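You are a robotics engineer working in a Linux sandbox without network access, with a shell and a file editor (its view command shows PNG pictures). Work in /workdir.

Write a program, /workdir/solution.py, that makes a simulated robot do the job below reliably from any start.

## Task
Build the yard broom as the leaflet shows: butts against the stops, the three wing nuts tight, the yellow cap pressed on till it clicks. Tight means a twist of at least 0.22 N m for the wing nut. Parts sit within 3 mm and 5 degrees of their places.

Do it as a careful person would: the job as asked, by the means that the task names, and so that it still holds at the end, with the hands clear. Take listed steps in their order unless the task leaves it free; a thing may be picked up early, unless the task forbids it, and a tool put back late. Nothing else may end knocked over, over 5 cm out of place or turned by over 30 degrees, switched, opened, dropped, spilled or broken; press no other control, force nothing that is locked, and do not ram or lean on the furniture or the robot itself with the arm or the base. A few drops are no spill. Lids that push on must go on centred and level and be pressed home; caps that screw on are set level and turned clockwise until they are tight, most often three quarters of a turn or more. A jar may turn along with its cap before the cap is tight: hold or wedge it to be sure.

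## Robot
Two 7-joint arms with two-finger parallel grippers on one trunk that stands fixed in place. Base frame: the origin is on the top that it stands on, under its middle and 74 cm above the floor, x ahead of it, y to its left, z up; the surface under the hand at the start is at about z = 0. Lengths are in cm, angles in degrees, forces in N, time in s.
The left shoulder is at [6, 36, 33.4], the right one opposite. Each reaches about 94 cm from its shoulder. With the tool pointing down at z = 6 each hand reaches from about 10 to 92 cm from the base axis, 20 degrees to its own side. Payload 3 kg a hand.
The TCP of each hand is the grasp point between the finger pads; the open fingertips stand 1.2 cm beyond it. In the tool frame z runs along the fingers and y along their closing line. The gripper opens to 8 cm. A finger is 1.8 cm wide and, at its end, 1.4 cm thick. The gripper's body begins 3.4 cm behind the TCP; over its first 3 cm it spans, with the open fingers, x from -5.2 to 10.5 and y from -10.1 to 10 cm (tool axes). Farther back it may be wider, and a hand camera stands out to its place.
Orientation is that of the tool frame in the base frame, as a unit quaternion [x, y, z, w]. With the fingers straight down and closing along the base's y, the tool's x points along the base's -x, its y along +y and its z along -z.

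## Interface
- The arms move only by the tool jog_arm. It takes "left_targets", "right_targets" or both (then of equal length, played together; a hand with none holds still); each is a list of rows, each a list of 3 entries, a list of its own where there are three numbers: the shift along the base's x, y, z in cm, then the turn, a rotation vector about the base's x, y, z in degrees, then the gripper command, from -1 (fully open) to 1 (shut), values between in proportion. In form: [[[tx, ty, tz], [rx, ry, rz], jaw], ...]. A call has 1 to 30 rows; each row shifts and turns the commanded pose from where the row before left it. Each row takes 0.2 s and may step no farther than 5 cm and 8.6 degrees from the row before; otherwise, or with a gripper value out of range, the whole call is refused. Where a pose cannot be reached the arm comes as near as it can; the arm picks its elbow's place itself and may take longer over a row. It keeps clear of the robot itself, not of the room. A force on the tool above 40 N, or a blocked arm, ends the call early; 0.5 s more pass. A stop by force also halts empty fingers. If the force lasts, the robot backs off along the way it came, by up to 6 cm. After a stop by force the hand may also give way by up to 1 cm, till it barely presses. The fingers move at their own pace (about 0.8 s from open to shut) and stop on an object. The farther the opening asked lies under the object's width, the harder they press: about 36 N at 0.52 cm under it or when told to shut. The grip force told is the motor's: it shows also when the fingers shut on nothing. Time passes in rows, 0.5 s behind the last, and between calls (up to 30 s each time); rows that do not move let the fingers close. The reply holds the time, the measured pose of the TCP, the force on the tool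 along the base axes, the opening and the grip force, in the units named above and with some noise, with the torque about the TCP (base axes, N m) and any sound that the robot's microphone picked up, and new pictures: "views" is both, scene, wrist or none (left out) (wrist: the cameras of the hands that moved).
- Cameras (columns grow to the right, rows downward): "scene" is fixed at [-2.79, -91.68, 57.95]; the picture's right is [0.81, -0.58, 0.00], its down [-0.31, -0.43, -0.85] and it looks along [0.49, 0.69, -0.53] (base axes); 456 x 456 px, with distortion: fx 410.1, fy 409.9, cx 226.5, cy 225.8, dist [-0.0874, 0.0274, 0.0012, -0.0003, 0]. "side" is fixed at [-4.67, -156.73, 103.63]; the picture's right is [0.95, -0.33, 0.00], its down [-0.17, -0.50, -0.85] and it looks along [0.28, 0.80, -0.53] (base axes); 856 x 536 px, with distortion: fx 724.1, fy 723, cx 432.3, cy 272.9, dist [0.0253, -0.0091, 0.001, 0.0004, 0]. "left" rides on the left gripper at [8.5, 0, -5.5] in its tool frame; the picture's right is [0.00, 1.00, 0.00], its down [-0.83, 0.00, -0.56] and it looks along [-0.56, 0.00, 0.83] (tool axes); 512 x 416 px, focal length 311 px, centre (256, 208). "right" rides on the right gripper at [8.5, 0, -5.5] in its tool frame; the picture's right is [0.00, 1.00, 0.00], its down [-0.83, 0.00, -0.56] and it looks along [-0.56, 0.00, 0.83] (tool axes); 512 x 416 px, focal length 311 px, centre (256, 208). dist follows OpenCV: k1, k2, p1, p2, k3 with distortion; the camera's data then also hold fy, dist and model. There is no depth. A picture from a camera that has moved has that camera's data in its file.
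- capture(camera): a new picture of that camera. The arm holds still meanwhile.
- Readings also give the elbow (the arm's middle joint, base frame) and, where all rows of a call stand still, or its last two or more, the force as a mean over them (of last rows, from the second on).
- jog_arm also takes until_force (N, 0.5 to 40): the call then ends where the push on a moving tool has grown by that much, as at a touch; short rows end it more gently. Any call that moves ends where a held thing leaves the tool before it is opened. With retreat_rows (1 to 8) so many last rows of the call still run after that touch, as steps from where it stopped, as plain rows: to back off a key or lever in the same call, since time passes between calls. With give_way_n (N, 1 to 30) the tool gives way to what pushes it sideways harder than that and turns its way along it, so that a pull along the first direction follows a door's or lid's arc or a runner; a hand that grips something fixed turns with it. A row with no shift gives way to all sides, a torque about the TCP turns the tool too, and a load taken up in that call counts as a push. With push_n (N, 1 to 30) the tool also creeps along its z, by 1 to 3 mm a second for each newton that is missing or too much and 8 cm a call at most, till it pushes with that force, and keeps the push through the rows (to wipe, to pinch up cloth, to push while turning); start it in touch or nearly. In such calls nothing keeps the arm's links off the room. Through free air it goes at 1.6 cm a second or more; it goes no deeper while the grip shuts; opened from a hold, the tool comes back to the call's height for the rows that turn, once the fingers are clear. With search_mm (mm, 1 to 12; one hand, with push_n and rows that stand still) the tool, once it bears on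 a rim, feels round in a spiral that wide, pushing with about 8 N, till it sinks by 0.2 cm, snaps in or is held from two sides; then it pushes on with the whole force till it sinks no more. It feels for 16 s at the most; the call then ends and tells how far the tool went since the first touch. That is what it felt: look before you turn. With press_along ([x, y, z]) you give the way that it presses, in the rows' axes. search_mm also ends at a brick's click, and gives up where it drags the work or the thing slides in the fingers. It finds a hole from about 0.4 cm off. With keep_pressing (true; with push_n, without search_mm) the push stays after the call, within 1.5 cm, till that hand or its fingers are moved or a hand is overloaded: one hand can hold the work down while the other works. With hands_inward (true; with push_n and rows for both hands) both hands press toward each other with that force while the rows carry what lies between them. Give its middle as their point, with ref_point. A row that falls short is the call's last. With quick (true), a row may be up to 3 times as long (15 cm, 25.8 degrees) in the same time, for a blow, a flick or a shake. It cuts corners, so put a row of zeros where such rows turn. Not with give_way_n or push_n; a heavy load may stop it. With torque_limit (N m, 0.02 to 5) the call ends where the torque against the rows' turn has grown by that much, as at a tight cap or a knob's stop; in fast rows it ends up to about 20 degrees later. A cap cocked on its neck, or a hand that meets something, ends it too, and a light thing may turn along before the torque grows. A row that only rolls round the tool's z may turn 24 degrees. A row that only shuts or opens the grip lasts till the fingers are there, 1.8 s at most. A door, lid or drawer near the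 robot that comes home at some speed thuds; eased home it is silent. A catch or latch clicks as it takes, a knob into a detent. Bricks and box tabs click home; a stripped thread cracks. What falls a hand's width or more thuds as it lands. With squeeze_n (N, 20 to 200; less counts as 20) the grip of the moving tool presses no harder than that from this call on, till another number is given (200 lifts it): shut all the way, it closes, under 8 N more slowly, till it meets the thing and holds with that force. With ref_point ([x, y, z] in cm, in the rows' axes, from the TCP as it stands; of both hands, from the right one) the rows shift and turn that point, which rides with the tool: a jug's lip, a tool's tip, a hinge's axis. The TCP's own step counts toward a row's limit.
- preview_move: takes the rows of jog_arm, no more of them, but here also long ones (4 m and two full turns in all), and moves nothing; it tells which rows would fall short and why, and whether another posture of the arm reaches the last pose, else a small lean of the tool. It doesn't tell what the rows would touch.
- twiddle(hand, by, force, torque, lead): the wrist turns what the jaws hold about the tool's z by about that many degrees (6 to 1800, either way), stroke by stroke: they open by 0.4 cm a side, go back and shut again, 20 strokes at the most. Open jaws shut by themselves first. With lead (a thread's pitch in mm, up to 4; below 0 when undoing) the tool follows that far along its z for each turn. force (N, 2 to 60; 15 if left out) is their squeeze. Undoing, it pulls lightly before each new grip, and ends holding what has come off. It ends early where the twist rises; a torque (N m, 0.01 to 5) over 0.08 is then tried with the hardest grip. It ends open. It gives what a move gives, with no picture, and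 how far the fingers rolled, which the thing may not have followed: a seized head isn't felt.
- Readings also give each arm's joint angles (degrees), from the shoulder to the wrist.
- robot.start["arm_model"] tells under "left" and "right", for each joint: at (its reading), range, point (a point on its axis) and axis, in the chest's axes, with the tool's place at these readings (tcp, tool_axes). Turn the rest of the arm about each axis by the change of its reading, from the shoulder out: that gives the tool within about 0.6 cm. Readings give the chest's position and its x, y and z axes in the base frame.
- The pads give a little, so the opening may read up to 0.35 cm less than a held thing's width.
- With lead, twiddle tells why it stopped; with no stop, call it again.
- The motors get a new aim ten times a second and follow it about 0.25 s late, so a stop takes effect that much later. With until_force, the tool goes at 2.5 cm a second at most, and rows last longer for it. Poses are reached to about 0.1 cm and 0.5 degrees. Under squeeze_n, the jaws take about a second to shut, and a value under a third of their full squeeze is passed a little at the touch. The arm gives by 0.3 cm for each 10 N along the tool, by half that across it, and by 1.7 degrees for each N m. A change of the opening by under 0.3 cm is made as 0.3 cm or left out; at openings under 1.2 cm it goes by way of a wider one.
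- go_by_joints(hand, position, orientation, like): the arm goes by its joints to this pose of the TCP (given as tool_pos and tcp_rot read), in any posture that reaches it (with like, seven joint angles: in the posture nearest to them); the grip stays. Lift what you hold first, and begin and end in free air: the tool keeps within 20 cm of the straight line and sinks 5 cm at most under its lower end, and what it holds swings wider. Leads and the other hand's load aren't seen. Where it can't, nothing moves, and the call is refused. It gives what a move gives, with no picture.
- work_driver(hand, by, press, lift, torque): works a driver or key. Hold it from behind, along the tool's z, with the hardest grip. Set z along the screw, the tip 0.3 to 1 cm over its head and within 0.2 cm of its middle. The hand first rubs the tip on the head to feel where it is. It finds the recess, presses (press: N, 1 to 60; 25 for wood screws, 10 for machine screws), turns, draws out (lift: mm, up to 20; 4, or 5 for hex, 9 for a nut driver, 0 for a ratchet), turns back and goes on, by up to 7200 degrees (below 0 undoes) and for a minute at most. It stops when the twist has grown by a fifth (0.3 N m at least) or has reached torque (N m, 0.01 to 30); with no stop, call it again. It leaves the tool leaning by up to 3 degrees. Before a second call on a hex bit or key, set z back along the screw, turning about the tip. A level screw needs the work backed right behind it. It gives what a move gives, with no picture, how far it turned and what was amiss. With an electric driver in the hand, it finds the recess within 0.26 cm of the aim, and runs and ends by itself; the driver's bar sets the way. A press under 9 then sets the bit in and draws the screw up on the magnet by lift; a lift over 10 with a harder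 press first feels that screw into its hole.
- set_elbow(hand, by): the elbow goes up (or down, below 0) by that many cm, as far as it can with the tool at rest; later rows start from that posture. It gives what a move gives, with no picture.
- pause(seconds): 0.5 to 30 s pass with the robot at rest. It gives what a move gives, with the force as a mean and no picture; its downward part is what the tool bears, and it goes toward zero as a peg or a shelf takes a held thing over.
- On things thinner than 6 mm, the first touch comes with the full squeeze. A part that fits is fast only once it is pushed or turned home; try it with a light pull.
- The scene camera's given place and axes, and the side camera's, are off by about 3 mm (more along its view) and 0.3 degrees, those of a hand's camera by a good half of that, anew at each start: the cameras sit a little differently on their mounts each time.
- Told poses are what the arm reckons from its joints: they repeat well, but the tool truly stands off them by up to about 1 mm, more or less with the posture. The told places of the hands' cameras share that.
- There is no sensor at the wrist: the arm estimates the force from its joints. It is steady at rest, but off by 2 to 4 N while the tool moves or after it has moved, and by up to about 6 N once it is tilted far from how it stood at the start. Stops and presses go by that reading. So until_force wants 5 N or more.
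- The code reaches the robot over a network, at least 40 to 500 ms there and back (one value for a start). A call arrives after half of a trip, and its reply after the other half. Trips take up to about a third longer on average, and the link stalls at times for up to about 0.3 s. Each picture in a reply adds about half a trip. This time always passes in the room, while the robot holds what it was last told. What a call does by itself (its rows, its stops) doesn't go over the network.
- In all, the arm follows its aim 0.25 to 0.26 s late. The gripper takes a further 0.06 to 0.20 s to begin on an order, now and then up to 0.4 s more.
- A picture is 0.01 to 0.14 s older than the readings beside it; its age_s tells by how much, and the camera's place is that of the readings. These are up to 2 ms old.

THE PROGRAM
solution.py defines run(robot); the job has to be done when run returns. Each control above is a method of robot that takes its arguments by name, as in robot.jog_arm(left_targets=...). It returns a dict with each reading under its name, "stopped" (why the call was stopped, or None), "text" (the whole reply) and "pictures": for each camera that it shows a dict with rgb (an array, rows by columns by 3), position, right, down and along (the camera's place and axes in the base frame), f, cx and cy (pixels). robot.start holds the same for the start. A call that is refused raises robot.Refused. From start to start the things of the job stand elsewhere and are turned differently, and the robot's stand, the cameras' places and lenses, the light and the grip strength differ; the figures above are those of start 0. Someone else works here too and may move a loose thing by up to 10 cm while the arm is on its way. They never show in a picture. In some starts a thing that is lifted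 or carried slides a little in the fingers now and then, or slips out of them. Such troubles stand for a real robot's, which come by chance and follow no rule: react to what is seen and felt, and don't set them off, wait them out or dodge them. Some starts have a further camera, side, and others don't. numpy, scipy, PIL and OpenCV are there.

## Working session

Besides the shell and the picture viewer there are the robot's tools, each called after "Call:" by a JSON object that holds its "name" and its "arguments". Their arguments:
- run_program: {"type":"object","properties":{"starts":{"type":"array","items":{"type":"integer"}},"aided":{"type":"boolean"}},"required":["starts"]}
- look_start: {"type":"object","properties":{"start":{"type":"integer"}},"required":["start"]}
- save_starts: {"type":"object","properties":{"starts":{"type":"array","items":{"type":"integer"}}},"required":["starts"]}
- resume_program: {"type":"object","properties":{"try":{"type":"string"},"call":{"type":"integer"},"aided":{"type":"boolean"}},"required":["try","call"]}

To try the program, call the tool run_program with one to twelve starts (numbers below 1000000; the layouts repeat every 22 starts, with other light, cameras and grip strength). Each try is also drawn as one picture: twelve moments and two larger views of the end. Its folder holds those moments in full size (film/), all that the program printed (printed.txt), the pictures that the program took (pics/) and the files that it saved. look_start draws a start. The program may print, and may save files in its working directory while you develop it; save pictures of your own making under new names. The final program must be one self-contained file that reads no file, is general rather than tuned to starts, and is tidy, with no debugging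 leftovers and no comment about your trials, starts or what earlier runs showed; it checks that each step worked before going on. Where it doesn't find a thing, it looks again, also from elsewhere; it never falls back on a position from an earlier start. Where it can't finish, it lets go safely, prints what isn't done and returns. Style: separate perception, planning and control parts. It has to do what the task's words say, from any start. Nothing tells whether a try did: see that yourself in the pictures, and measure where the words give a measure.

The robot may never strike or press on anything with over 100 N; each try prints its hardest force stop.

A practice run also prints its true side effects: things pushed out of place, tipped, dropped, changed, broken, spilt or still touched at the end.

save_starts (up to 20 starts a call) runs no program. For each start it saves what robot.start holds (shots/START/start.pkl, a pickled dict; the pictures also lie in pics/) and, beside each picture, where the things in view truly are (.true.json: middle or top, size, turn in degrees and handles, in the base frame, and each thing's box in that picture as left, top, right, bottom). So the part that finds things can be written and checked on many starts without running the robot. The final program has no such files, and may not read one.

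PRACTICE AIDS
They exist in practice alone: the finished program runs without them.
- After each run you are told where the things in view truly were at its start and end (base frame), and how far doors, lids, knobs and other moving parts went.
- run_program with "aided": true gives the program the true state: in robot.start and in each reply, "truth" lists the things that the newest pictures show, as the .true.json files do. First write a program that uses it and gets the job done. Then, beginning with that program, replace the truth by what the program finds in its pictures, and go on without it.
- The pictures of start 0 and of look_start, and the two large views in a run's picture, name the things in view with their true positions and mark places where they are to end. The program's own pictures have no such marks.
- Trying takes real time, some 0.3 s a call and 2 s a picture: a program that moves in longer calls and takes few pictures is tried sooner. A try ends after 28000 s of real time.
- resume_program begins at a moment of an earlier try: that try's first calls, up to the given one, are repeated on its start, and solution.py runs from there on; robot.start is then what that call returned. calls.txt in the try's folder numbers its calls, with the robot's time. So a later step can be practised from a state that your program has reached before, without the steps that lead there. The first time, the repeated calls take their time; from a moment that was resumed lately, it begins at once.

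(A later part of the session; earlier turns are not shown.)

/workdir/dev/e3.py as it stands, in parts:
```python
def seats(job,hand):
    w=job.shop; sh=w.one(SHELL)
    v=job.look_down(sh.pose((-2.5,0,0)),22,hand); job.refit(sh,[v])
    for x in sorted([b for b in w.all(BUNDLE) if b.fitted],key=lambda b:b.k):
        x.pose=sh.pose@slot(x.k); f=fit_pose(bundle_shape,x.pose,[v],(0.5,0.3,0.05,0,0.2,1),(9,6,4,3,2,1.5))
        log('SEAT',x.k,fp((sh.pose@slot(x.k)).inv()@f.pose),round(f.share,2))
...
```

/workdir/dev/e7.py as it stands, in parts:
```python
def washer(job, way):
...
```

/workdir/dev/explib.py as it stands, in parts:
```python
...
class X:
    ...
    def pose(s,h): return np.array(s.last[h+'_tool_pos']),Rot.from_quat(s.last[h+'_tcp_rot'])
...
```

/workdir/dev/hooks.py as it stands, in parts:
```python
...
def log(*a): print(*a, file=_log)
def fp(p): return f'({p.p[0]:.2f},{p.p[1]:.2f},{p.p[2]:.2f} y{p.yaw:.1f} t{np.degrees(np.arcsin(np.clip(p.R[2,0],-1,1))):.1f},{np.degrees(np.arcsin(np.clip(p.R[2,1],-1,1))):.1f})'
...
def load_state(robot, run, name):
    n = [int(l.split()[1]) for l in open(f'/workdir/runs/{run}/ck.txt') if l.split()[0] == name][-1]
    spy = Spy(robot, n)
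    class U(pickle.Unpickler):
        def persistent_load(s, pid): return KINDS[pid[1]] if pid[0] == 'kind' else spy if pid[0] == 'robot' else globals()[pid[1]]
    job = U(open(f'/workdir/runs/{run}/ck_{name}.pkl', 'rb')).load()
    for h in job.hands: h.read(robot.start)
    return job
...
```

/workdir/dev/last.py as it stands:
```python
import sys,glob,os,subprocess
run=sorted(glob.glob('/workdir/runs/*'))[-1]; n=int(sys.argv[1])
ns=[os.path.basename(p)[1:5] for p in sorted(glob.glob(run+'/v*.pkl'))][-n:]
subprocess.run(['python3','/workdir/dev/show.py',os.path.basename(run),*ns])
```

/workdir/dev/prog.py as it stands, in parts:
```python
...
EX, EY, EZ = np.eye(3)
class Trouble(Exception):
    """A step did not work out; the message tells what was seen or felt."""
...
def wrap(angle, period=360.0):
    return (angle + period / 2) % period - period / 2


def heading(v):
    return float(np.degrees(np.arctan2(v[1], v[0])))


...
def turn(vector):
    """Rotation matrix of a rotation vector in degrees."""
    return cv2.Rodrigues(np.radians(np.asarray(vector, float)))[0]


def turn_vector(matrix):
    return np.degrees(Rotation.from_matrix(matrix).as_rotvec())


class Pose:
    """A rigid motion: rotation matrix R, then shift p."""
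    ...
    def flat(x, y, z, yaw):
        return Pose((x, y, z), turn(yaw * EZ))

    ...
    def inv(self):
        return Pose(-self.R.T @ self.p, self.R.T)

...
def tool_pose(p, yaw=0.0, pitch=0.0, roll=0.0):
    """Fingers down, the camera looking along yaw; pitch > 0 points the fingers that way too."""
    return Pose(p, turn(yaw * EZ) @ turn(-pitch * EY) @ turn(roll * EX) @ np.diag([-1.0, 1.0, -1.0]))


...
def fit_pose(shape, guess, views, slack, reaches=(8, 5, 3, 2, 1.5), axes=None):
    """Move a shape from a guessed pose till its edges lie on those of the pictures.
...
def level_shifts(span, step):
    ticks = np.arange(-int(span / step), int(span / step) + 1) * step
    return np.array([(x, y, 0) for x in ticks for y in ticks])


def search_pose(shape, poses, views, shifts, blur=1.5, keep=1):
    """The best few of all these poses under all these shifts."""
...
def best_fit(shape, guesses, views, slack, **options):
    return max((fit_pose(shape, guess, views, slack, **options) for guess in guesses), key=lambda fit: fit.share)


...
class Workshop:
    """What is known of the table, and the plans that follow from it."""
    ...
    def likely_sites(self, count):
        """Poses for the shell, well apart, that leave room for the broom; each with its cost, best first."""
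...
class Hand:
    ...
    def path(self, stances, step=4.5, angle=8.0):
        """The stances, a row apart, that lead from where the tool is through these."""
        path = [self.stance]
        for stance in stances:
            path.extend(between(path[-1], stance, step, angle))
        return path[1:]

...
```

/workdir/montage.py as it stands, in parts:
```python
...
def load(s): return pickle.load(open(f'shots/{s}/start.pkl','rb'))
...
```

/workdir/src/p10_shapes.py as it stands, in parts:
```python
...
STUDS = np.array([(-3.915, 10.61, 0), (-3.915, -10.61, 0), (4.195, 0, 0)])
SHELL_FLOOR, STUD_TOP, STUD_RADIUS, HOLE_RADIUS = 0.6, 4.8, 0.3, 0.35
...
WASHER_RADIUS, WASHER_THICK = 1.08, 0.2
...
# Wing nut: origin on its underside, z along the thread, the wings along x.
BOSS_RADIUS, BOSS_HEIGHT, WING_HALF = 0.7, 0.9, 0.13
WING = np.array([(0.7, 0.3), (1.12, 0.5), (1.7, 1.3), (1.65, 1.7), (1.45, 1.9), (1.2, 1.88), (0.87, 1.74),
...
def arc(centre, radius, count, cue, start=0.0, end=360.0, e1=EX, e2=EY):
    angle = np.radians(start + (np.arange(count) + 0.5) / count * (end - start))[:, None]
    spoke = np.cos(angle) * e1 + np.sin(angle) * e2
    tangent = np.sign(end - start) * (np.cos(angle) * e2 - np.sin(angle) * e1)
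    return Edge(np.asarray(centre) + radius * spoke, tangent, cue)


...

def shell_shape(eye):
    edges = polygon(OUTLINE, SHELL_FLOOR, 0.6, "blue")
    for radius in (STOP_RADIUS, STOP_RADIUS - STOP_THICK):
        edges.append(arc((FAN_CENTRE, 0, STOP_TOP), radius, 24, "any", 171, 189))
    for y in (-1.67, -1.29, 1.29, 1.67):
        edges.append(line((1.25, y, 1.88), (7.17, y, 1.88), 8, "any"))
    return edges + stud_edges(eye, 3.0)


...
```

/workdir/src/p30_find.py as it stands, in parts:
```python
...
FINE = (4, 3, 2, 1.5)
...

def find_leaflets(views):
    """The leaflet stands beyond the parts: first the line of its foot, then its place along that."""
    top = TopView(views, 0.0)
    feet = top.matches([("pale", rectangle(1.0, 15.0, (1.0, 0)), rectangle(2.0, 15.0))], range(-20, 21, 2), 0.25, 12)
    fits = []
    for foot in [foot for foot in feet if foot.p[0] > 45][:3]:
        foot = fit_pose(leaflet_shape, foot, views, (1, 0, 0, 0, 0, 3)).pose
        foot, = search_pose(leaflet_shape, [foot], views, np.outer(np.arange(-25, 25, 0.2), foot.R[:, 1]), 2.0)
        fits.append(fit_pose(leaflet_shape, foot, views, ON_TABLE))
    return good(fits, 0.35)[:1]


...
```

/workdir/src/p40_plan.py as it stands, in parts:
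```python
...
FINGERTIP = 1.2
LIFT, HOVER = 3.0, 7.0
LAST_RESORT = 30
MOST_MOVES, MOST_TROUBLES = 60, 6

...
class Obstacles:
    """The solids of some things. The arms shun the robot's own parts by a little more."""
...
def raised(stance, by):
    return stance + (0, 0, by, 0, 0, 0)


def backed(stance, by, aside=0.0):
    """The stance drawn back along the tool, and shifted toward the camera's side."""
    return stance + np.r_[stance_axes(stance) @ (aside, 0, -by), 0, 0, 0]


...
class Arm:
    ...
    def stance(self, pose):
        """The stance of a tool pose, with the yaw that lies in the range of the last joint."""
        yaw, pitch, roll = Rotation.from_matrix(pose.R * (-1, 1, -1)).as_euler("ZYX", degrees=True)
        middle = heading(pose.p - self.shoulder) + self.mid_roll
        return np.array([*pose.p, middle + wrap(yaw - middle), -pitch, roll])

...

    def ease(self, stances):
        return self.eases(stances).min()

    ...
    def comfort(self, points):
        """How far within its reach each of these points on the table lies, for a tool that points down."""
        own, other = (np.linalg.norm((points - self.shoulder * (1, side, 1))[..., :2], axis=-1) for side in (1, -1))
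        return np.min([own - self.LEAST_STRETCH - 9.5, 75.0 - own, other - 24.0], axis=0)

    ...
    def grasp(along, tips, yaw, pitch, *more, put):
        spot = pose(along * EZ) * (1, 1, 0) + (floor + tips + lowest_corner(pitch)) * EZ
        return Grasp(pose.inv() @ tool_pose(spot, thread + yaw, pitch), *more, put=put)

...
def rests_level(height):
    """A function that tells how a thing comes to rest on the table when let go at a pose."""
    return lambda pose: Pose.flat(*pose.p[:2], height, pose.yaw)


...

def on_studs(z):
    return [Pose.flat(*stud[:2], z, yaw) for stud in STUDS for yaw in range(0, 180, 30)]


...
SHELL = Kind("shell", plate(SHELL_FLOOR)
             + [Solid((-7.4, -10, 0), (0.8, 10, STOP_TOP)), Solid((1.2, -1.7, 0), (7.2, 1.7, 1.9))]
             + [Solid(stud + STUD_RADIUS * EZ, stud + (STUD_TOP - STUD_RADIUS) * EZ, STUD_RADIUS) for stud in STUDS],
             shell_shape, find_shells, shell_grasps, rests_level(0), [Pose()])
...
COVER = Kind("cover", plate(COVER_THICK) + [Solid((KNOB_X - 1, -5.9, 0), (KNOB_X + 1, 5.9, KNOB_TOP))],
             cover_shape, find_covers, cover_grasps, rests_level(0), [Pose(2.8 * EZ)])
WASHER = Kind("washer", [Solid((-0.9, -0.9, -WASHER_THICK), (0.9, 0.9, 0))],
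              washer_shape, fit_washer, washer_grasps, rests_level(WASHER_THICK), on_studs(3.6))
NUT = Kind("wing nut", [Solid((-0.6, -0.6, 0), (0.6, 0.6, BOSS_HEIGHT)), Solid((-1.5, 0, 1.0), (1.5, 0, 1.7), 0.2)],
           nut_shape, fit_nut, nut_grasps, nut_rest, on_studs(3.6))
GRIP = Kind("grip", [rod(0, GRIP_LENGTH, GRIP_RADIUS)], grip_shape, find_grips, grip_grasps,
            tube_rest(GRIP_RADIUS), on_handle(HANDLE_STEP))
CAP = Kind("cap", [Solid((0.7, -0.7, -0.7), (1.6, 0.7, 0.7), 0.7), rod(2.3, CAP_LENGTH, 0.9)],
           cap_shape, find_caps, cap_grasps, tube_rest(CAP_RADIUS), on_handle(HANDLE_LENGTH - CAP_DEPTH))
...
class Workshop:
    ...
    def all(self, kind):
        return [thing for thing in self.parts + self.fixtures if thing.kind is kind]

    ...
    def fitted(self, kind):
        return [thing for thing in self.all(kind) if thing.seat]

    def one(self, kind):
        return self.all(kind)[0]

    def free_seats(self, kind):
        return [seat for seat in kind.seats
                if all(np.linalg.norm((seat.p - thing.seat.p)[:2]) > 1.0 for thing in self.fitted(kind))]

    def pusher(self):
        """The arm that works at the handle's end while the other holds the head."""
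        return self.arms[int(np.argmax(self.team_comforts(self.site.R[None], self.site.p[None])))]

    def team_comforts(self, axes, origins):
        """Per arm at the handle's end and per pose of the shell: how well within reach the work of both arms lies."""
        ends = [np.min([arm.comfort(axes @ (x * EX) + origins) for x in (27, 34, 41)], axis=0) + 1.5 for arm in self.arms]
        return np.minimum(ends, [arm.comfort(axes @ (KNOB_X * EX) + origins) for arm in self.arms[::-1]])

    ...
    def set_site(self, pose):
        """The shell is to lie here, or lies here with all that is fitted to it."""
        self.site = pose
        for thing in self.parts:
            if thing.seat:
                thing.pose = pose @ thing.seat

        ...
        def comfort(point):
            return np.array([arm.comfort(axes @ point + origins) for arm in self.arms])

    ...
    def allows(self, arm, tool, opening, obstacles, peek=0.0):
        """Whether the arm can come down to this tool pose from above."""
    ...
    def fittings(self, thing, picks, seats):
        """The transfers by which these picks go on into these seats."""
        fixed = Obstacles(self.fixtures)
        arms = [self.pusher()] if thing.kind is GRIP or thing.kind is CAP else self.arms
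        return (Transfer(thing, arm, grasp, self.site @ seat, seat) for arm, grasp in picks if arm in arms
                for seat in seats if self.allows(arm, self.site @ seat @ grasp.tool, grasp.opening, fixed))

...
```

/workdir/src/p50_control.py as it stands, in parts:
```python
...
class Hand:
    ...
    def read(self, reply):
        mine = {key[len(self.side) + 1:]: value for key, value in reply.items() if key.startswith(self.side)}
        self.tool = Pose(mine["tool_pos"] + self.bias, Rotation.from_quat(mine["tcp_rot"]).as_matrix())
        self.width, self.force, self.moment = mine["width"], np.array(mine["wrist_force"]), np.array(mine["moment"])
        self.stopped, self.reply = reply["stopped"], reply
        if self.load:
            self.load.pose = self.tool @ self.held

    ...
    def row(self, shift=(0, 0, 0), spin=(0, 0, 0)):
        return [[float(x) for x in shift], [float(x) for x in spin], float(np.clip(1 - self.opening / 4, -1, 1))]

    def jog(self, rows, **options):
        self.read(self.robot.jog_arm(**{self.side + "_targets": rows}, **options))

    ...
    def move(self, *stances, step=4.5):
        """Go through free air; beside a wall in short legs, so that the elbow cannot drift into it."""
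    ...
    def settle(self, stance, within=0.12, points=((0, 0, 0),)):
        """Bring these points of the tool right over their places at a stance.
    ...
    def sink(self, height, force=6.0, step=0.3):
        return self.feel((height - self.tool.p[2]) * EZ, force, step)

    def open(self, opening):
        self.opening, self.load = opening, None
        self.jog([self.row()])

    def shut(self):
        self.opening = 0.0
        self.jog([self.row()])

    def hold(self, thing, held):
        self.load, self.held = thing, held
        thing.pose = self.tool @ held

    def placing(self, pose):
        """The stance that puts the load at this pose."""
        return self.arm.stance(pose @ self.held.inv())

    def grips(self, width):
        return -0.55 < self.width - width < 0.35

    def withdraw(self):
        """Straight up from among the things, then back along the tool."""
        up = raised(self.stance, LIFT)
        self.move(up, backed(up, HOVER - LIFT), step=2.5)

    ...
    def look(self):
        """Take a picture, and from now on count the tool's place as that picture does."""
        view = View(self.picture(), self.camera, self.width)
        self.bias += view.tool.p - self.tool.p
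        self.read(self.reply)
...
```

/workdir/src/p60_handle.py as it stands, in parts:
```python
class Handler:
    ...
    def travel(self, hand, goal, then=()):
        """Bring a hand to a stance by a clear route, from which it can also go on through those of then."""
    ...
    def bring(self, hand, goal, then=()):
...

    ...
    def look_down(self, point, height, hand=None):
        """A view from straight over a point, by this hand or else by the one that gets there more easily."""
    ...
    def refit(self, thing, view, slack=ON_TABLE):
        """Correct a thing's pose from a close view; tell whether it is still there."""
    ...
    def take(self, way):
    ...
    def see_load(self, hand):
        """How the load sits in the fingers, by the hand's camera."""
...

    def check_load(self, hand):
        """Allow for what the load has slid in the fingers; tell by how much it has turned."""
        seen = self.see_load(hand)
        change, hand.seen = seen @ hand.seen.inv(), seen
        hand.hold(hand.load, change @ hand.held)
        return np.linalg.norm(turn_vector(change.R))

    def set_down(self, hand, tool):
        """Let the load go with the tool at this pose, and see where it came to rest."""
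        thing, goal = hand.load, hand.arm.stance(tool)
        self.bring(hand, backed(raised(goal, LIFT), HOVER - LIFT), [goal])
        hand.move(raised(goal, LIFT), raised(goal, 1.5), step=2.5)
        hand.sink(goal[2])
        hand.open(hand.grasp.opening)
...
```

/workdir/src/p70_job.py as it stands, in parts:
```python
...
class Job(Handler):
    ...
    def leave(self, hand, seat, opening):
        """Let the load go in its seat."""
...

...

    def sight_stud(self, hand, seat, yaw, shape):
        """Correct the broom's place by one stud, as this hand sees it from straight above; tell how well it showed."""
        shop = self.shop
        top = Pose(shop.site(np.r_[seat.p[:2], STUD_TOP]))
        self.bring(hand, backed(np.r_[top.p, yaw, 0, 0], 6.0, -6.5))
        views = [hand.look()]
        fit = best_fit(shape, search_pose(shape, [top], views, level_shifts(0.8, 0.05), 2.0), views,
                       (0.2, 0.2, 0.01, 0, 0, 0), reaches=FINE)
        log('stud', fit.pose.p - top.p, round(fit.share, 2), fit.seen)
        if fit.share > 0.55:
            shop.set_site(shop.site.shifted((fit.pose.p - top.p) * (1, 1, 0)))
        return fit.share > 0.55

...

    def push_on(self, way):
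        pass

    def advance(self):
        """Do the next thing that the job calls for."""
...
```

```bash
cd /workdir
python3 - <<'E'
import re
def sub(path,a,b,n=1):
    s=open(path).read(); assert a in s,(path,a); open(path,'w').write(s.replace(a,b,n))
sub('src/p10_shapes.py','''def shell_shape(eye):''','''def ring_shape(eye):
    """The rim of a washer that lies on the cover."""
    return [arc((0, 0, 0), WASHER_RADIUS, 36, "blue", 360, 0)]


def shell_shape(eye):''')
sub('src/p10_shapes.py','BOSS_RADIUS, BOSS_HEIGHT, WING_HALF = 0.7, 0.9, 0.13','BOSS_RADIUS, BOSS_HEIGHT, WING_HALF, THREAD_PITCH = 0.7, 0.9, 0.14, 0.1')
sub('src/p30_find.py','''def find_leaflets(views):''','''def fit_from_above(shape, point, view):
    """The best fit of a small round shape near this point."""
    guesses = search_pose(shape, [Pose(point)], [view], level_shifts(0.8, 0.05), 2.0)
    return best_fit(shape, guesses, [view], (0.2, 0.2, 0.3, 0, 0, 0), reaches=FINE)


def wing_yaw(point, view):
    """The heading of the wings of a nut that stands at this point."""
    guesses = search_pose(nut_shape, [Pose(point, turn(yaw * EZ)) for yaw in range(0, 180, 4)], [view],
                          level_shifts(0.1, 0.1), keep=3)
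    return best_fit(nut_shape, guesses, [view], (0.1, 0.1, 0.1, 0, 0, 4), reaches=FINE).pose.yaw


def find_leaflets(views):''')
sub('src/p40_plan.py','''def on_studs(z):
    return [Pose.flat(*stud[:2], z, yaw) for stud in STUDS for yaw in range(0, 180, 30)]
''','''def on_studs():
    """The top of each washer. The handle holds the cover's nose higher than the bar holds its heel."""
    return [Pose.flat(*stud[:2], z, yaw) for stud, z in zip(STUDS, (3.48, 3.48, 3.68)) for yaw in range(0, 180, 30)]
''')
sub('src/p40_plan.py','on_studs(3.6)','on_studs()',2)
sub('src/p40_plan.py','''    def ease(self, stances):''','''    def mid_yaw(self, point):
        """The tool's yaw at this point with the last joint in the middle of its range."""
        return heading(point - self.shoulder) + self.mid_roll

    def ease(self, stances):''')
sub('src/p40_plan.py','''        middle = heading(pose.p - self.shoulder) + self.mid_roll
''','''        middle = self.mid_yaw(pose.p)
''')
sub('src/p40_plan.py','''    def team_comforts(''','''    def turners(self, seat):
        """The arms that can give a nut in this seat half a turn at a stroke, the one with most ease first."""
        fixed, spot = Obstacles(self.fixtures), self.site(seat.p + NUT_GRIP * EZ)
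        arms = [arm for arm in self.arms if all(self.allows(arm, tool_pose(spot, arm.mid_yaw(spot) + yaw), WING_CLEARANCE, fixed)
                                                for yaw in range(-90, 91, 30))]
        return sorted(arms, key=lambda arm: -min(arm.comfort(spot), 5.0))

    def team_comforts(''')
sub('src/p40_plan.py','''        arms = [self.pusher()] if thing.kind is GRIP or thing.kind is CAP else self.arms
''','''        arms = self.turners(seats[0]) if thing.kind is NUT else [self.pusher()] if thing.kind in (GRIP, CAP) else self.arms
''')
sub('src/p40_plan.py','''LAST_RESORT = 30
''','''NUT_GRIP, WING_CLEARANCE, TIGHT = FINGERTIP + 0.25, 4.6, 0.22
LAST_RESORT = 30
''')
sub('src/p50_control.py','''    def open(self, opening):''','''    def roll(self, angle, step, still=0, **options):
        """Turn the upright tool about itself, then stand still for some rows; tell whether it was stopped."""
        count = int(np.ceil(abs(angle) / step))
        self.jog([self.row(spin=angle / count * EZ)] * count + [self.row()] * still, **options)
        return bool(self.stopped)

    def open(self, opening):''')
sub('src/p60_handle.py','''    def check_load(self, hand):
        """Allow for what the load has slid in the fingers; tell by how much it has turned."""
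        seen = self.see_load(hand)
        change, hand.seen = seen @ hand.seen.inv(), seen
        hand.hold(hand.load, change @ hand.held)
        return np.linalg.norm(turn_vector(change.R))
''','''    def check_load(self, hand):
        """Allow for what the load has slid in the fingers; tell by how much it has turned.

        Small parts are measured better before they are taken, so there only a clear slip counts.
        """
        seen = self.see_load(hand)
        change = seen @ hand.seen.inv()
        turned = np.linalg.norm(turn_vector(change.R))
        if hand.load.kind not in (WASHER, NUT) or np.linalg.norm(seen.p - hand.seen.p) > 0.18 or turned > 4.0:
            hand.seen = seen
            hand.hold(hand.load, change @ hand.held)
        return turned
''')
s=open('src/p70_job.py').read()
a=s.index('    def sight_stud('); b=s.index('    def push_on(')
s=s[:a]+'''    def sight_head(self, view):
        """Correct the broom's place by its cover."""
        cover = self.shop.one(COVER)
        if not self.refit(cover, view, (1.0, 1.0, 0.1, 0.5, 0.5, 4.0)):
            self.shop.one(SHELL).lost = True
            raise Trouble("the broom is not where it was")
        self.shop.set_site(rests_level(0)(cover.pose))

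    def sight_stud(self, hand, seat, yaw):
        """Where a stud stands, as this hand sees it from straight above, and that view. Its washer marks it best."""
        shop = self.shop
        self.bring(hand, backed(np.r_[shop.site(seat.p)[:2], STUD_TOP, yaw, 0, 0], 6.0, -6.3))
        view = hand.look()
        self.sight_head(view)
        ringed = all(np.linalg.norm(free.p - seat.p) > 1.0 for free in shop.free_seats(WASHER))
        point = shop.site(seat.p) if ringed else np.r_[shop.site(seat.p)[:2], STUD_TOP]
        fit = fit_from_above(ring_shape if ringed else stud_shape, point, view)
        log('stud', fit.pose.p - point, round(fit.share, 2), fit.seen)
        return (fit.pose.p if fit.share > 0.55 else point)[:2], view

    def start_on_stud(self, way, yaw):
        """Take a washer or a nut, and slip it over the end of its stud."""
        hand, underside = self.take(way), way.thing.kind.solids[0].low[2]
        for _ in range(3):
            spot, _ = self.sight_stud(hand, way.seat, yaw)
            spot = spot + globals().get('ERR', 0)

            def over(height):
                axes = turn(wrap(yaw - hand.stance[3]) * EZ) @ rests_level(0)(hand.load.pose).R
                return hand.placing(Pose((*spot, STUD_TOP - underside + height), axes))

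            hand.move(over(1.0))
            self.check_load(hand)
            hand.settle(over(0.3), 0.04, [hand.held.p])
            hand.sink(over(-0.9)[2], 7.0, 0.1)
            if hand.tool.p[2] > over(-0.5)[2]:
                hand.jog([hand.row()] * 2, push_n=5, search_mm=3)
            log('depth', hand.tool.p[2] - over(0)[2])
            if hand.tool.p[2] < over(-0.5)[2]:
                return hand
            hand.move(raised(hand.stance, 1.5))
        raise Trouble(f"the {way.thing.kind.name} does not go on its stud")

    def fit_washer(self, way):
        hand = self.start_on_stud(way, way.arm.stance(way.target @ way.grasp.tool)[3])
        self.leave(hand, way.seat, way.grasp.opening)
        fit = fit_pose(ring_shape, way.thing.pose, [hand.look()], (0.2, 0.2, 0.1, 0, 0, 0))
        log('ring', fit.pose.p - way.thing.pose.p, fit.share)
        if fit.share < 0.4 or np.linalg.norm(fit.pose.p - way.thing.pose.p) > 0.5:
            way.thing.lost = True
            raise Trouble("the washer does not lie on its stud")

    def grip_nut(self, hand, stance):
        """Shut the fingers on the boss of a nut that is on its stud."""
        hand.move(stance)
        hand.settle(stance, 0.08)
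        hand.shut()
        if not hand.grips(2 * BOSS_RADIUS):
            raise Trouble("the fingers missed the wing nut on its stud")

    def swing_back(self, hand, stance):
        """Let the nut go, and take it again half a turn back."""
        hand.opening, hand.load = WING_CLEARANCE, None
        hand.jog([hand.row()] + [hand.row(spin=22.5 * EZ)] * 8)
        self.grip_nut(hand, np.r_[stance[:3], hand.stance[3], 0, 0])

    def fit_nut(self, way):
        """Run a nut down till just over its washer. Tightened before the others are down, it would tip the cover."""
        hand = self.start_on_stud(way, way.arm.mid_yaw(way.target.p) + 90)
        hand.roll(-180, 15, push_n=5)
        nut, height = way.thing, way.thing.pose.p[2]
        nut.seat, stance = way.seat, np.r_[nut.pose.p[:2], way.seat.p[2] + NUT_GRIP]
        self.slack += [nut]
        log('nut starts at', height)
        for _ in range(int((min(height, 4.1) - way.seat.p[2] - 0.12) / (THREAD_PITCH / 2))):
            self.swing_back(hand, stance)
            if hand.roll(-180, 15, torque_limit=0.35):
                break
        hand.open(WING_CLEARANCE)
        hand.withdraw()
        self.shop.set_site(self.shop.site)

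    def resists(self, hand, free):
        """Turn on in small steps, and tell whether the twist then stays well over that which is asked."""
        twists = [hand.moment[2] - free]
        while len(twists) < 16 and (len(twists) < 3 or max(twists[-2:]) > 0.6 * TIGHT):
            hand.roll(-2.5, 2.5, still=3)
            twists.append(hand.moment[2] - free)
            if min(twists[-2:]) > 1.5 * TIGHT:
                break
        log('twists', np.array(twists))
        return min(twists[-2:]) > 1.5 * TIGHT or len(twists) == 16

    def tighten(self, nut):
        """Turn a nut slowly till it resists. Were the hand to go on, the broom would turn along."""
        hand = self.hand(self.shop.turners(nut.seat)[0])
        middle, hand.opening = hand.arm.mid_yaw(nut.pose.p), WING_CLEARANCE
        spot, view = self.sight_stud(hand, nut.seat, middle + 45)
        yaw = middle + 60 + wrap(wing_yaw((*spot, nut.seat.p[2]), view) - middle - 60, 180)
        stance = np.r_[spot, nut.seat.p[2] + NUT_GRIP, yaw, 0, 0]
        self.travel(hand, raised(stance, LIFT), [stance])
        self.grip_nut(hand, stance)
        free, turned = [hand.moment[2]], 0
        while turned < 2000:
            before = hand.stance[3]
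            stopped = hand.roll(-min(45, before - middle + 92), 3, torque_limit=0.25)
            if stopped and self.resists(hand, np.median(free)):
                break
            free.append(hand.moment[2])
            turned += before - hand.stance[3]
            if hand.stance[3] < middle - 88:
                self.swing_back(hand, stance)
        else:
            raise Trouble("a wing nut does not grow tight")
        log('tight after', turned, before - hand.stance[3])
        hand.open(WING_CLEARANCE)
        hand.withdraw()
        self.slack.remove(nut)

'''+s[b:]
open('src/p70_job.py','w').write(s)
E
cat > dev/e9.py <<'E'
def run(robot):
    global ERR
    job = load_state(robot, '026_start2', 'up'); w = job.shop; w.refused = []
    for a in w.arms: a.cramped = False
    try:
        for k in range(6):
            ERR = np.array([[0,0],[0.2,0],[-0.1,0.25],[0,0],[0.2,0],[-0.1,-0.22]][k]); job.advance()
        for r in range(2):
            job.slack = w.fitted(NUT)
            for nut in w.fitted(NUT): job.tighten(nut); log('SITE', fp(w.site))
        job.look_down(w.site.p, 25)
    except Exception: traceback.print_exc(file=_log); traceback.print_exc()
E
python3 build.py e9.py
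```

```text
(no output)
```

Call:
{"name": "resume_program", "arguments": {"try": "026_start2", "call": 922}}

```text
start 2: the program ran to its end; ended at 2018 s after 388 calls; force stops 0; side effects: none; picture: runs/032_start2/film.png
truly, at the start (base frame, cm): grooved broom shell middle [31.6, 27.9, 2.4], turned -100.0 degrees; broom bundle middle [15.1, -12.5, 1.2], turned -68.0 degrees; broom bundle middle [26.8, -21.0, 1.2], turned -90.0 degrees; broom bundle middle [31.6, -21.0, 1.2], turned -90.0 degrees; broom bundle middle [36.4, -21.0, 1.2], turned -90.0 degrees; broom bundle middle [41.2, -21.0, 1.2], turned -90.0 degrees; broom bundle middle [46.0, -21.0, 1.2], turned -90.0 degrees; broom bundle middle [50.7, -21.6, 1.2], turned -91.0 degrees; broom bundle middle [60.5, -16.3, 1.2], turned -85.0 degrees; broom handle middle [28.5, 13.3, 1.2], turned 179.0 degrees; handle grip middle [69.3, -12.2, 5.5], turned 17.0 degrees; clamp bar middle [55.8, 28.2, 2.2], turned 2.0 degrees; broom head cover middle [62.8, 56.3, 1.1], turned 98.0 degrees; washer middle [49.8, 39.6, 1.8], turned 92.0 degrees; washer middle [50.0, 34.6, 1.8], turned 92.0 degrees; washer middle [50.1, 29.6, 1.8], turned 92.0 degrees
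truly, at the end (base frame, cm): grooved broom shell middle [32.4, 7.7, 2.4], turned 65.0 degrees; broom bundle middle [28.9, -10.9, 1.5], turned 164.0 degrees; broom bundle middle [15.8, -4.3, 1.5], turned -16.0 degrees; broom bundle middle [18.4, -5.8, 1.5], turned -19.0 degrees; broom bundle middle [20.9, -7.2, 1.5], turned -16.0 degrees; broom bundle middle [23.5, -8.5, 1.5], turned -12.0 degrees; broom bundle middle [34.4, -12.8, 1.5], turned 173.0 degrees; broom bundle middle [26.2, -9.8, 1.5], turned 154.0 degrees; broom bundle middle [31.6, -12.0, 1.5], turned -180.0 degrees; broom handle middle [40.2, 23.5, 1.6], turned 165.0 degrees; handle grip middle [32.1, 53.7, 1.5], turned 106.0 degrees; broom head cover middle [32.5, 7.6, 3.8], turned 65.0 degrees; washer middle [34.2, 11.5, 3.4], turned 155.0 degrees; washer middle [40.4, -0.2, 3.3], turned 152.0 degrees; washer middle [21.2, 8.5, 3.5], turned 156.0 degrees; hanging cap middle [50.5, 4.3, 1.4], turned 48.0 degrees
Traceback (most recent call last):
  File "solution.py", line 2318, in run
    for nut in w.fitted(NUT): job.tighten(nut); log('SITE', fp(w.site))
                              ~~~~~~~~~~~^^^^^
  File "solution.py", line 2158, in tighten
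    spot, view = self.sight_stud(hand, nut.seat, middle + 45)
                 ~~~~~~~~~~~~~~~^^^^^^^^^^^^^^^^^^^^^^^^^^^^^
  File "solution.py", line 2074, in sight_stud
    self.sight_head(view)
    ~~~~~~~~~~~~~~~^^^^^^
  File "solution.py", line 2066, in sight_head
    raise Trouble("the broom is not where it was")
<run_path>.Trouble: the broom is not where it was
```

```bash
cd /workdir && grep -E "^[^ ]|search|stopped|^  File|^    " runs/032_start2/log.txt | cut -c1-330 | sed 's/the commanded pose.*//' | head -120
```

```text
NEXT washer left IN [  50.29   29.71    2.8  -178.48   -0.      0.  ] [  20.61    7.07    4.41 -106.82   -0.      0.  ] (20.61,7.07,3.51 y73.2 t0.0,0.0)
refit washer (50.29,29.71,1.90 y1.5 t0.0,0.0) -> (50.29,29.73,1.90 y1.5 t0.0,0.0) 0.92 52
width 1.97 expected 2.16
refit cover (31.90,7.75,2.83 y73.2 t0.0,0.0) -> (31.91,7.79,2.84 y73.3 t-0.0,0.0) 0.81 42
stud [-0.06  0.03  0.04] 0.95 22
in hand washer [-0.04 -0.02  0.01] [-0.03 -1.4  -0.08] 0.81 36
  #942 1231.0 L12 [20.43  7.01  5.82] [-106.8    0.3    0.2] F[ 0.3  0.2 -1.6] Mz-0.06 w1.97 e2 {'until_force': 7.0} stopped in row 7 (left hand): the force on the tool changed by as much as was asked; 
  #943 1249.8 L2 [20.71  6.98  4.5 ] [-107.5    0.2    0.3] F[-3.2  3.4  6. ] Mz-0.15 w1.97 e2 {'push_n': 5, 'search_mm': 3}  {'the left tool went since the first touch': [0.3, -0.04, 0.0]}
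depth -1.3876144654587925
ring [ 0.14 -0.01  0.05] 1.0
NEXT washer left IN [  50.15   34.71    2.8  -178.48   -0.      0.  ] [  40.95    0.99    4.38 -106.68   -0.      0.  ] (40.95,0.99,3.48 y73.3 t0.0,0.0)
refit washer (50.15,34.71,1.90 y1.5 t0.0,0.0) -> (50.16,34.73,1.90 y1.5 t0.0,0.0) 0.86 52
width 1.97 expected 2.16
refit cover (31.91,7.79,2.80 y73.3 t0.0,0.0) -> (32.01,7.79,2.79 y73.0 t0.0,0.1) 0.79 42
stud [ 0.1  -0.    0.06] 0.91 22
in hand washer [-0.25 -0.02  0.07] [-0.09  0.66 -0.  ] 0.81 36
  #963 1278.2 L12 [41.32  1.09  5.85] [-106.6    0.9    0. ] F[-0.4  0.8 -0.6] Mz0.13 w1.97 e1 {'until_force': 7.0} stopped in row 5 (left hand): the force on the tool changed by as much as was asked; 
  #964 1283.6 L2 [41.03  0.9   4.55] [-106.6    0.6   -0.4] F[ 0.5  0.  -0.8] Mz0.01 w1.97 e1 {'push_n': 5, 'search_mm': 3} stopped in row 2 (left hand): it sank and bears again, or is held from two sides; 
depth -1.3937072732341056
ring [0.14 0.01 0.03] 0.9722222222222222
NEXT washer left IN [  50.02   39.71    2.8  -178.48   -0.      0.  ] [  33.24   11.8     4.58 -107.05   -0.      0.  ] (33.24,11.80,3.68 y73.0 t0.0,0.0)
refit washer (50.02,39.71,1.90 y1.5 t0.0,0.0) -> (50.00,39.75,1.90 y1.5 t0.0,0.0) 0.85 52
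width 1.97 expected 2.16
refit cover (32.01,7.79,2.80 y73.0 t0.0,0.0) -> (32.19,7.70,2.72 y73.1 t0.4,-0.1) 0.77 123
stud [-0.   0.1  0. ] 0.5 22
in hand washer [-0.05  0.01  0.03] [ 0.03 -1.74 -0.  ] 0.97 36
  #988 1316.9 L13 [33.27 11.83  5.84] [-107.1   -0.1    0.1] F[ 0.2  0.9 -1.8] Mz0.08 w1.97 e1 {'until_force': 7.0} stopped in row 8 (left hand): the force on the tool changed by as much as was asked; 
  #989 1335.7 L2 [33.31 11.56  4.53] [-107.4   -0.1    0.1] F[2.9 1.  3.2] Mz0.01 w1.97 e2 {'push_n': 5, 'search_mm': 3}  {'the left tool went since the first touch': [0.02, -0.31, 0.0]}
depth -1.439491311691616
ring [ 0.02 -0.03  0.05] 1.0
NEXT wing nut right IN [54.4   9.63  1.35 48.85 -0.    0.  ] [20.9   7.03  4.83 43.11 -0.    0.  ] (20.90,7.03,3.48 y-136.9 t0.0,0.0)
refit wing nut (54.40,9.63,0.00 y-131.2 t0.0,0.0) -> (53.98,9.45,0.00 y-133.3 t0.0,0.0) 0.66 99
width 1.35 expected 1.4
refit cover (32.19,7.70,2.80 y73.1 t0.0,0.0) -> (32.16,7.46,2.79 y72.7 t0.1,-0.1) 0.84 37
stud [0.04 0.06 0.25] 1.0 36
in hand wing nut [ 0.47 -0.    0.  ] [ 0.01  0.99 -0.02] 0.53 79
  #1010 1372.5 R12 [20.47  6.77  6.1 ] [-154.2    1.1   -0.1] F[0.2 0.9 1.3] Mz-0.11 w1.35 e-2 {'until_force': 7.0} stopped in row 7 (right hand): the force on the tool changed by as much as was asked; 
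  #1011 1378.6 R2 [20.72  6.96  5.34] [-154.1    1.1   -0. ] F[-0.1  2.5  3.8] Mz-0.03 w1.35 e-2 {'push_n': 5, 'search_mm': 3} stopped in row 2 (right hand): it sank and bears again, or is held from two sides; 
depth -0.8154409502088296
nut starts at 3.933975312531391
NEXT wing nut left IN [ 50.66  -3.87   1.35 -73.66  -0.     0.  ] [  41.12    0.57    4.83 -137.3    -0.      0.  ] (41.12,0.57,3.48 y-137.3 t0.0,0.0)
refit wing nut (50.66,-3.87,0.00 y-73.7 t0.0,0.0) -> (50.64,-3.54,0.00 y-72.4 t0.0,0.0) 0.62 99
width 1.35 expected 1.4
refit cover (32.16,7.46,2.80 y72.7 t0.0,0.0) -> (32.09,7.23,2.83 y71.2 t0.0,-0.1) 0.81 36
stud [-0.05  0.04  0.18] 1.0 36
in hand wing nut [-0.15 -0.01 -0.02] [-0.02 -0.23  0.22] 0.66 79
  #1058 1468.9 L12 [40.94  0.05  6.12] [ 0.1 -0.3  0.3] F[-0.5 -0.4 -1. ] Mz0.1 w1.35 e-3 {'until_force': 7.0} stopped in row 7 (left hand): the force on the tool changed by as much as was asked; 
  #1059 1473.8 L2 [40.61  0.05  5.39] [ 0.1 -0.2  0.2] F[ 0.4 -0.5 -0.2] Mz0.13 w1.35 e-3 {'push_n': 5, 'search_mm': 3} stopped in row 2 (left hand): it sank and bears again, or is held from two sides; 
depth -0.749069307975482
nut starts at 3.971075058290691
NEXT wing nut left IN [  50.42   25.28    2.15 -178.8    -0.      0.  ] [  33.45   11.2     5.03 -108.82   -0.      0.  ] (33.45,11.20,3.68 y71.2 t0.0,0.0)
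refit wing nut (50.42,25.28,0.80 y1.2 t0.0,0.0) -> (50.36,25.24,0.80 y1.8 t0.0,0.0) 0.7 99
width 1.35 expected 1.4
refit cover (32.09,7.23,2.80 y71.2 t0.0,0.0) -> (32.42,7.09,2.79 y70.8 t0.1,0.0) 0.62 60
stud [-0.21  0.03  0.15] 0.86 36
in hand wing nut [-0. -0. -0.] [-0.01 -0.    0.1 ] 0.67 79
  #1106 1575.1 L12 [33.46 10.77  6.09] [ 3.1 -0.  -0.1] F[-0.2 -1.2  0.2] Mz0.07 w1.35 e-3 {'until_force': 7.0} stopped in row 6 (left hand): the force on the tool changed by as much as was asked; 
  #1107 1579.3 L2 [33.52 11.06  5.38] [ 3.1 -0.1  0.2] F[ 0.3 -0.4  0.8] Mz0.0 w1.35 e-3 {'push_n': 5, 'search_mm': 3} stopped in row 2 (left hand): it sank and bears again, or is held from two sides; 
depth -0.6991103982168347
nut starts at 4.021004322148898
refit cover (32.42,7.09,2.80 y70.8 t0.0,0.0) -> (32.46,7.16,2.70 y70.5 t0.3,-0.0) 0.76 78
stud [-0.18  0.09  0.14] 0.89 36
  #1136 1634.2 L15 [33.54 11.16  5.14] [-10.3  -0.2   0.2] F[-0.7  1.  -0.6] Mz0.12 w1.35 e1 {'torque_limit': 0.25} stopped in row 6 (left hand): the torque grew by the amount asked; 
twists [0.21 0.14 0.16 0.18 0.23 0.12 0.21 0.16 0.27 0.   0.11]
  #1157 1685.0 L15 [33.63 11.09  5.12] [-153.8    0.3   -0.1] F[-1.3  1.1  0.2] Mz0.08 w1.35 e7 {'torque_limit': 0.25} stopped in row 8 (left hand): the torque grew by the amount asked; 
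twists [0.06 0.19 0.07 0.1 ]
  #1185 1754.5 L15 [33.55 11.08  5.01] [-141.8   -0.1   -0.3] F[-1.8  3.3 -1.3] Mz0.15 w1.35 e6 {'torque_limit': 0.25} stopped in row 4 (left hand): the torque grew by the amount asked; 
twists [0.1  0.07 0.09]
  #1206 1814.1 L15 [33.52 11.05  5.19] [-37.6  -0.2  -0.2] F[ 0.   0.5 -0.8] Mz0.19 w1.4 e2 {'torque_limit': 0.25} stopped in row 14 (left hand): the torque grew by the amount asked; 
twists [0.16 0.25 0.15 0.11 0.23 0.34 0.37]
tight after 1262.0635900628422 53.36475093418001
SITE (32.46,7.16,0.00 y70.5 t0.0,0.0)
refit cover (32.46,7.16,2.80 y70.5 t0.0,0.0) -> (32.17,7.19,2.78 y69.0 t0.1,0.1) 0.73 33
stud [-0.04  0.09  0.13] 0.86 36
  #1224 1838.6 L15 [40.48 -0.31  4.83] [-52.  -0.   0.] F[-0.5  0.2 -0.4] Mz0.13 w1.35 e1 {'torque_limit': 0.25} stopped in row 3 (left hand): the torque grew by the amount asked; 
twists [0.14 0.01 0.03]
  #1228 1847.1 L15 [40.44 -0.31  4.81] [-121.2   -0.1   -0.1] F[-0.8  1.  -0.5] Mz0.16 w1.35 e5 {'torque_limit': 0.25} stopped in row 7 (left hand): the torque grew by the amount asked; 
twists [ 0.21  0.1  -0.06]
  #1231 1853.6 L15 [40.42 -0.3   4.79] [-153.4   -0.1   -0.1] F[ 1.3 -0.6 -1.3] Mz0.04 w1.35 e7 {'torque_limit': 0.25} stopped in row 11 (left hand): the torque grew by the amount asked; 
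twists [0.14 0.06 0.06]
  #1241 1878.0 L15 [40.49 -0.28  4.88] [-144.     0.     0.1] F[ 0.4  0.  -0.3] Mz0.21 w1.35 e7 {'torque_limit': 0.25} stopped in row 3 (left hand): the torque grew by the amount asked; 
twists [0.27 0.05 0.11]
  #1255 1912.1 L15 [40.53 -0.21  4.94] [-11.4  -0.2  -0.1] F[0.5 1.4 0.3] Mz0.05 w1.35 e-0 {'torque_limit': 0.25} stopped in row 4 (left hand): the torque grew by the amount asked; 
twists [ 0.03 -0.07 -0.17]
  #1258 1916.6 L15 [40.52 -0.23  4.93] [-27.2  -0.2  -0.2] F[-1.2  0.2  0.1] Mz0.13 w1.35 e1 {'torque_limit': 0.25} stopped in row 4 (left hand): the torque grew by the amount asked; 
twists [0.11 0.09 0.15 0.   0.07]
  #1272 1953.0 L15 [40.55 -0.27  4.86] [-100.9    0.2    0. ] F[ 0.7  1.9 -1.4] Mz0.0 w1.35 e5 {'torque_limit': 0.25} stopped in row 4 (left hand): the torque grew by the amount asked; 
twists [-0.02  0.05  0.01]
  #1276 1963.2 L11 [40.57 -0.32  4.85] [-172.8    0.     0.1] F[0.3 0.9 0.3] Mz-0.09 w1.43 e9 {'torque_limit': 0.25} stopped in row 9 (left hand): the torque grew by the amount asked; 
twists [-0.11  0.06  0.13]
  #1283 1975.6 L15 [40.5  -0.24  4.93] [-30.3   0.   -0.1] F[1.5 0.1 0.5] Mz0.01 w1.43 e1 {'torque_limit': 0.25} stopped in row 10 (left hand): the torque grew by the amount asked; 
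twists [-0.01  0.15  0.18  0.23  0.22  0.09  0.02]
  #1290 1984.8 L15 [40.47 -0.24  4.92] [-48.9   0.1  -0.3] F[ 2.2 -0.5 -1.6] Mz0.0 w1.4 e3 {'torque_limit': 0.25} stopped in row 3 (left hand): the torque grew by the amount asked; 
twists [-0.02  0.12  0.14  0.14  0.06  0.13]
  #1296 1992.7 L15 [40.46 -0.24  4.91] [-65.8   0.   -0.3] F[ 1.2  0.6 -1.3] Mz-0.04 w1.43 e3 {'torque_limit': 0.25} stopped in row 3 (left hand): the torque grew by the amount asked; 
twists [-0.06  0.35  0.27  0.76  0.87]
tight after 958.6351269504055 13.135766373697152
SITE (32.17,7.19,0.00 y69.0 t0.0,0.0)
refit cover (32.17,7.19,2.80 y69.0 t0.0,0.0) -> (32.08,6.62,2.80 y65.2 t-0.0,-0.0) 0.37 35
Traceback (most recent call last):
  File "solution.py", line 2318, in run
    for nut in w.fitted(NUT): job.tighten(nut); log('SITE', fp(w.site))
                              ~~~~~~~~~~~^^^^^
  File "solution.py", line 2158, in tighten
    spot, view = self.sight_stud(hand, nut.seat, middle + 45)
                 ~~~~~~~~~~~~~~~^^^^^^^^^^^^^^^^^^^^^^^^^^^^^
  File "solution.py", line 2074, in sight_stud
    self.sight_head(view)
    ~~~~~~~~~~~~~~~^^^^^^
  File "solution.py", line 2066, in sight_head
    raise Trouble("the broom is not where it was")
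<run_path>.Trouble: the broom is not where it was
```

```bash
cd /workdir && cat > tmp/a.py <<'E'
import sys; sys.path.insert(0,'/workdir/tmp')
from p2 import *
def team(self,axes,origins):
    ends=[np.min([arm.comfort(axes@(x*EX)+origins) for x in (27,34,41)],axis=0)+1.5 for arm in self.arms]
    return np.minimum(ends,[np.min([arm.comfort(axes@p+origins) for p in STUDS],axis=0)+1.0 for arm in self.arms[::-1]])
old=Workshop.team_comforts
for s in range(22):
    w=shop(s); r=[]
    for fn in (old,team):
        Workshop.team_comforts=fn; S=w.likely_sites(3); r.append(' '.join('%s %.1f'%(prog.fp(p),c) for c,p in S[:2]))
    print(s,r[0],' || ',r[1],flush=True)
E
python3 tmp/a.py; grep -n -B1 "in hand" runs/032_start2/log.txt | grep views | cut -c1-60
```

```text
0 (33,0,-82) -5.3 (32,-2,-66) -5.0  ||  (33,0,-82) -5.3 (33,-2,-70) -5.0
1 (40,26,86) -1.2 (41,24,102) 2.9  ||  (40,26,86) 0.3 (45,18,102) 3.3
2 (32,8,74) -5.5 (42,8,94) -5.5  ||  (32,8,74) -5.5 (42,8,94) -5.5
3 (40,16,94) -3.7 (35,16,86) -2.2  ||  (40,16,94) -3.7 (35,16,86) -2.2
4 (38,16,86) -4.6 (36,18,78) -2.1  ||  (38,16,86) -4.6 (36,18,78) -2.1
5 (34,10,82) -5.9 (34,8,70) -5.6  ||  (34,10,82) -5.9 (34,8,70) -5.6
6 (35,0,-66) -5.3 (32,0,-58) -5.0  ||  (33,0,-62) -5.3 (32,-2,-78) -4.7
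7 (33,-2,-74) -5.7 (32,10,78) -5.3  ||  (33,-2,-74) -5.7 (32,10,78) -5.3
8 (40,18,90) -4.2 (34,16,78) -2.4  ||  (39,18,90) -4.2 (34,16,78) -2.4
9 (38,16,90) -4.6 (37,18,78) -2.5  ||  (39,16,94) -4.6 (38,18,82) -2.5
10 (40,-16,134) 7.8 (40,-16,-34) 8.4  ||  (40,-16,134) 7.8 (40,-16,-34) 8.4
11 (31,-2,-66) -5.0 (31,2,66) -4.7  ||  (31,-2,-62) -5.0 (31,2,66) -4.7
12 (34,8,50) -5.3 (36,2,-58) -5.0  ||  (34,8,50) -5.3 (33,0,-82) -5.0
13 (42,16,90) -4.9 (41,20,86) -4.1  ||  (42,16,90) -4.9 (41,20,86) -4.1
14 (39,16,94) -3.2 (37,18,78) -2.8  ||  (39,16,94) -3.2 (37,18,78) -2.8
15 (36,2,-86) -5.7 (33,10,74) -5.5  ||  (36,2,-86) -5.7 (33,10,74) -5.5
16 (42,26,86) -2.6 (39,28,94) -0.5  ||  (41,26,86) -0.6 (44,16,90) 1.8
17 (44,18,102) -6.5 (40,18,90) -6.2  ||  (42,18,90) -6.5 (44,16,98) -4.5
18 (37,16,90) 1.1 (39,26,94) 3.6  ||  (37,16,90) 1.1 (42,16,94) 3.8
19 (39,16,94) -3.4 (34,16,78) -2.3  ||  (39,16,94) -3.4 (34,16,78) -2.3
20 (40,26,94) -3.4 (39,28,82) 1.8  ||  (40,26,94) -2.2 (40,16,94) 2.8
21 (41,16,90) -5.2 (39,18,78) -3.4  ||  (41,16,90) -5.2 (38,18,78) -3.4
20-  #939 1225.8 L1 [20.46  7.03  6.91] [-106.9   -0.1   -0.
48-  #961 1274.9 L1 [41.24  0.94  6.96] [-106.6   -0.2   -0.
74-  #981 1305.3 L1 [33.19 11.9   7.02] [-106.8   -0.2   -0.
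105-  #1007 1367.5 R1 [20.86  6.98  7.17] [-154.2    0.2   -
158-  #1055 1463.9 L1 [40.97  0.15  7.18] [-0.5  0.3  0.1] F
213-  #1104 1571.9 L1 [33.46 10.83  7.17] [ 3.1 -0.  -0.1] F
```

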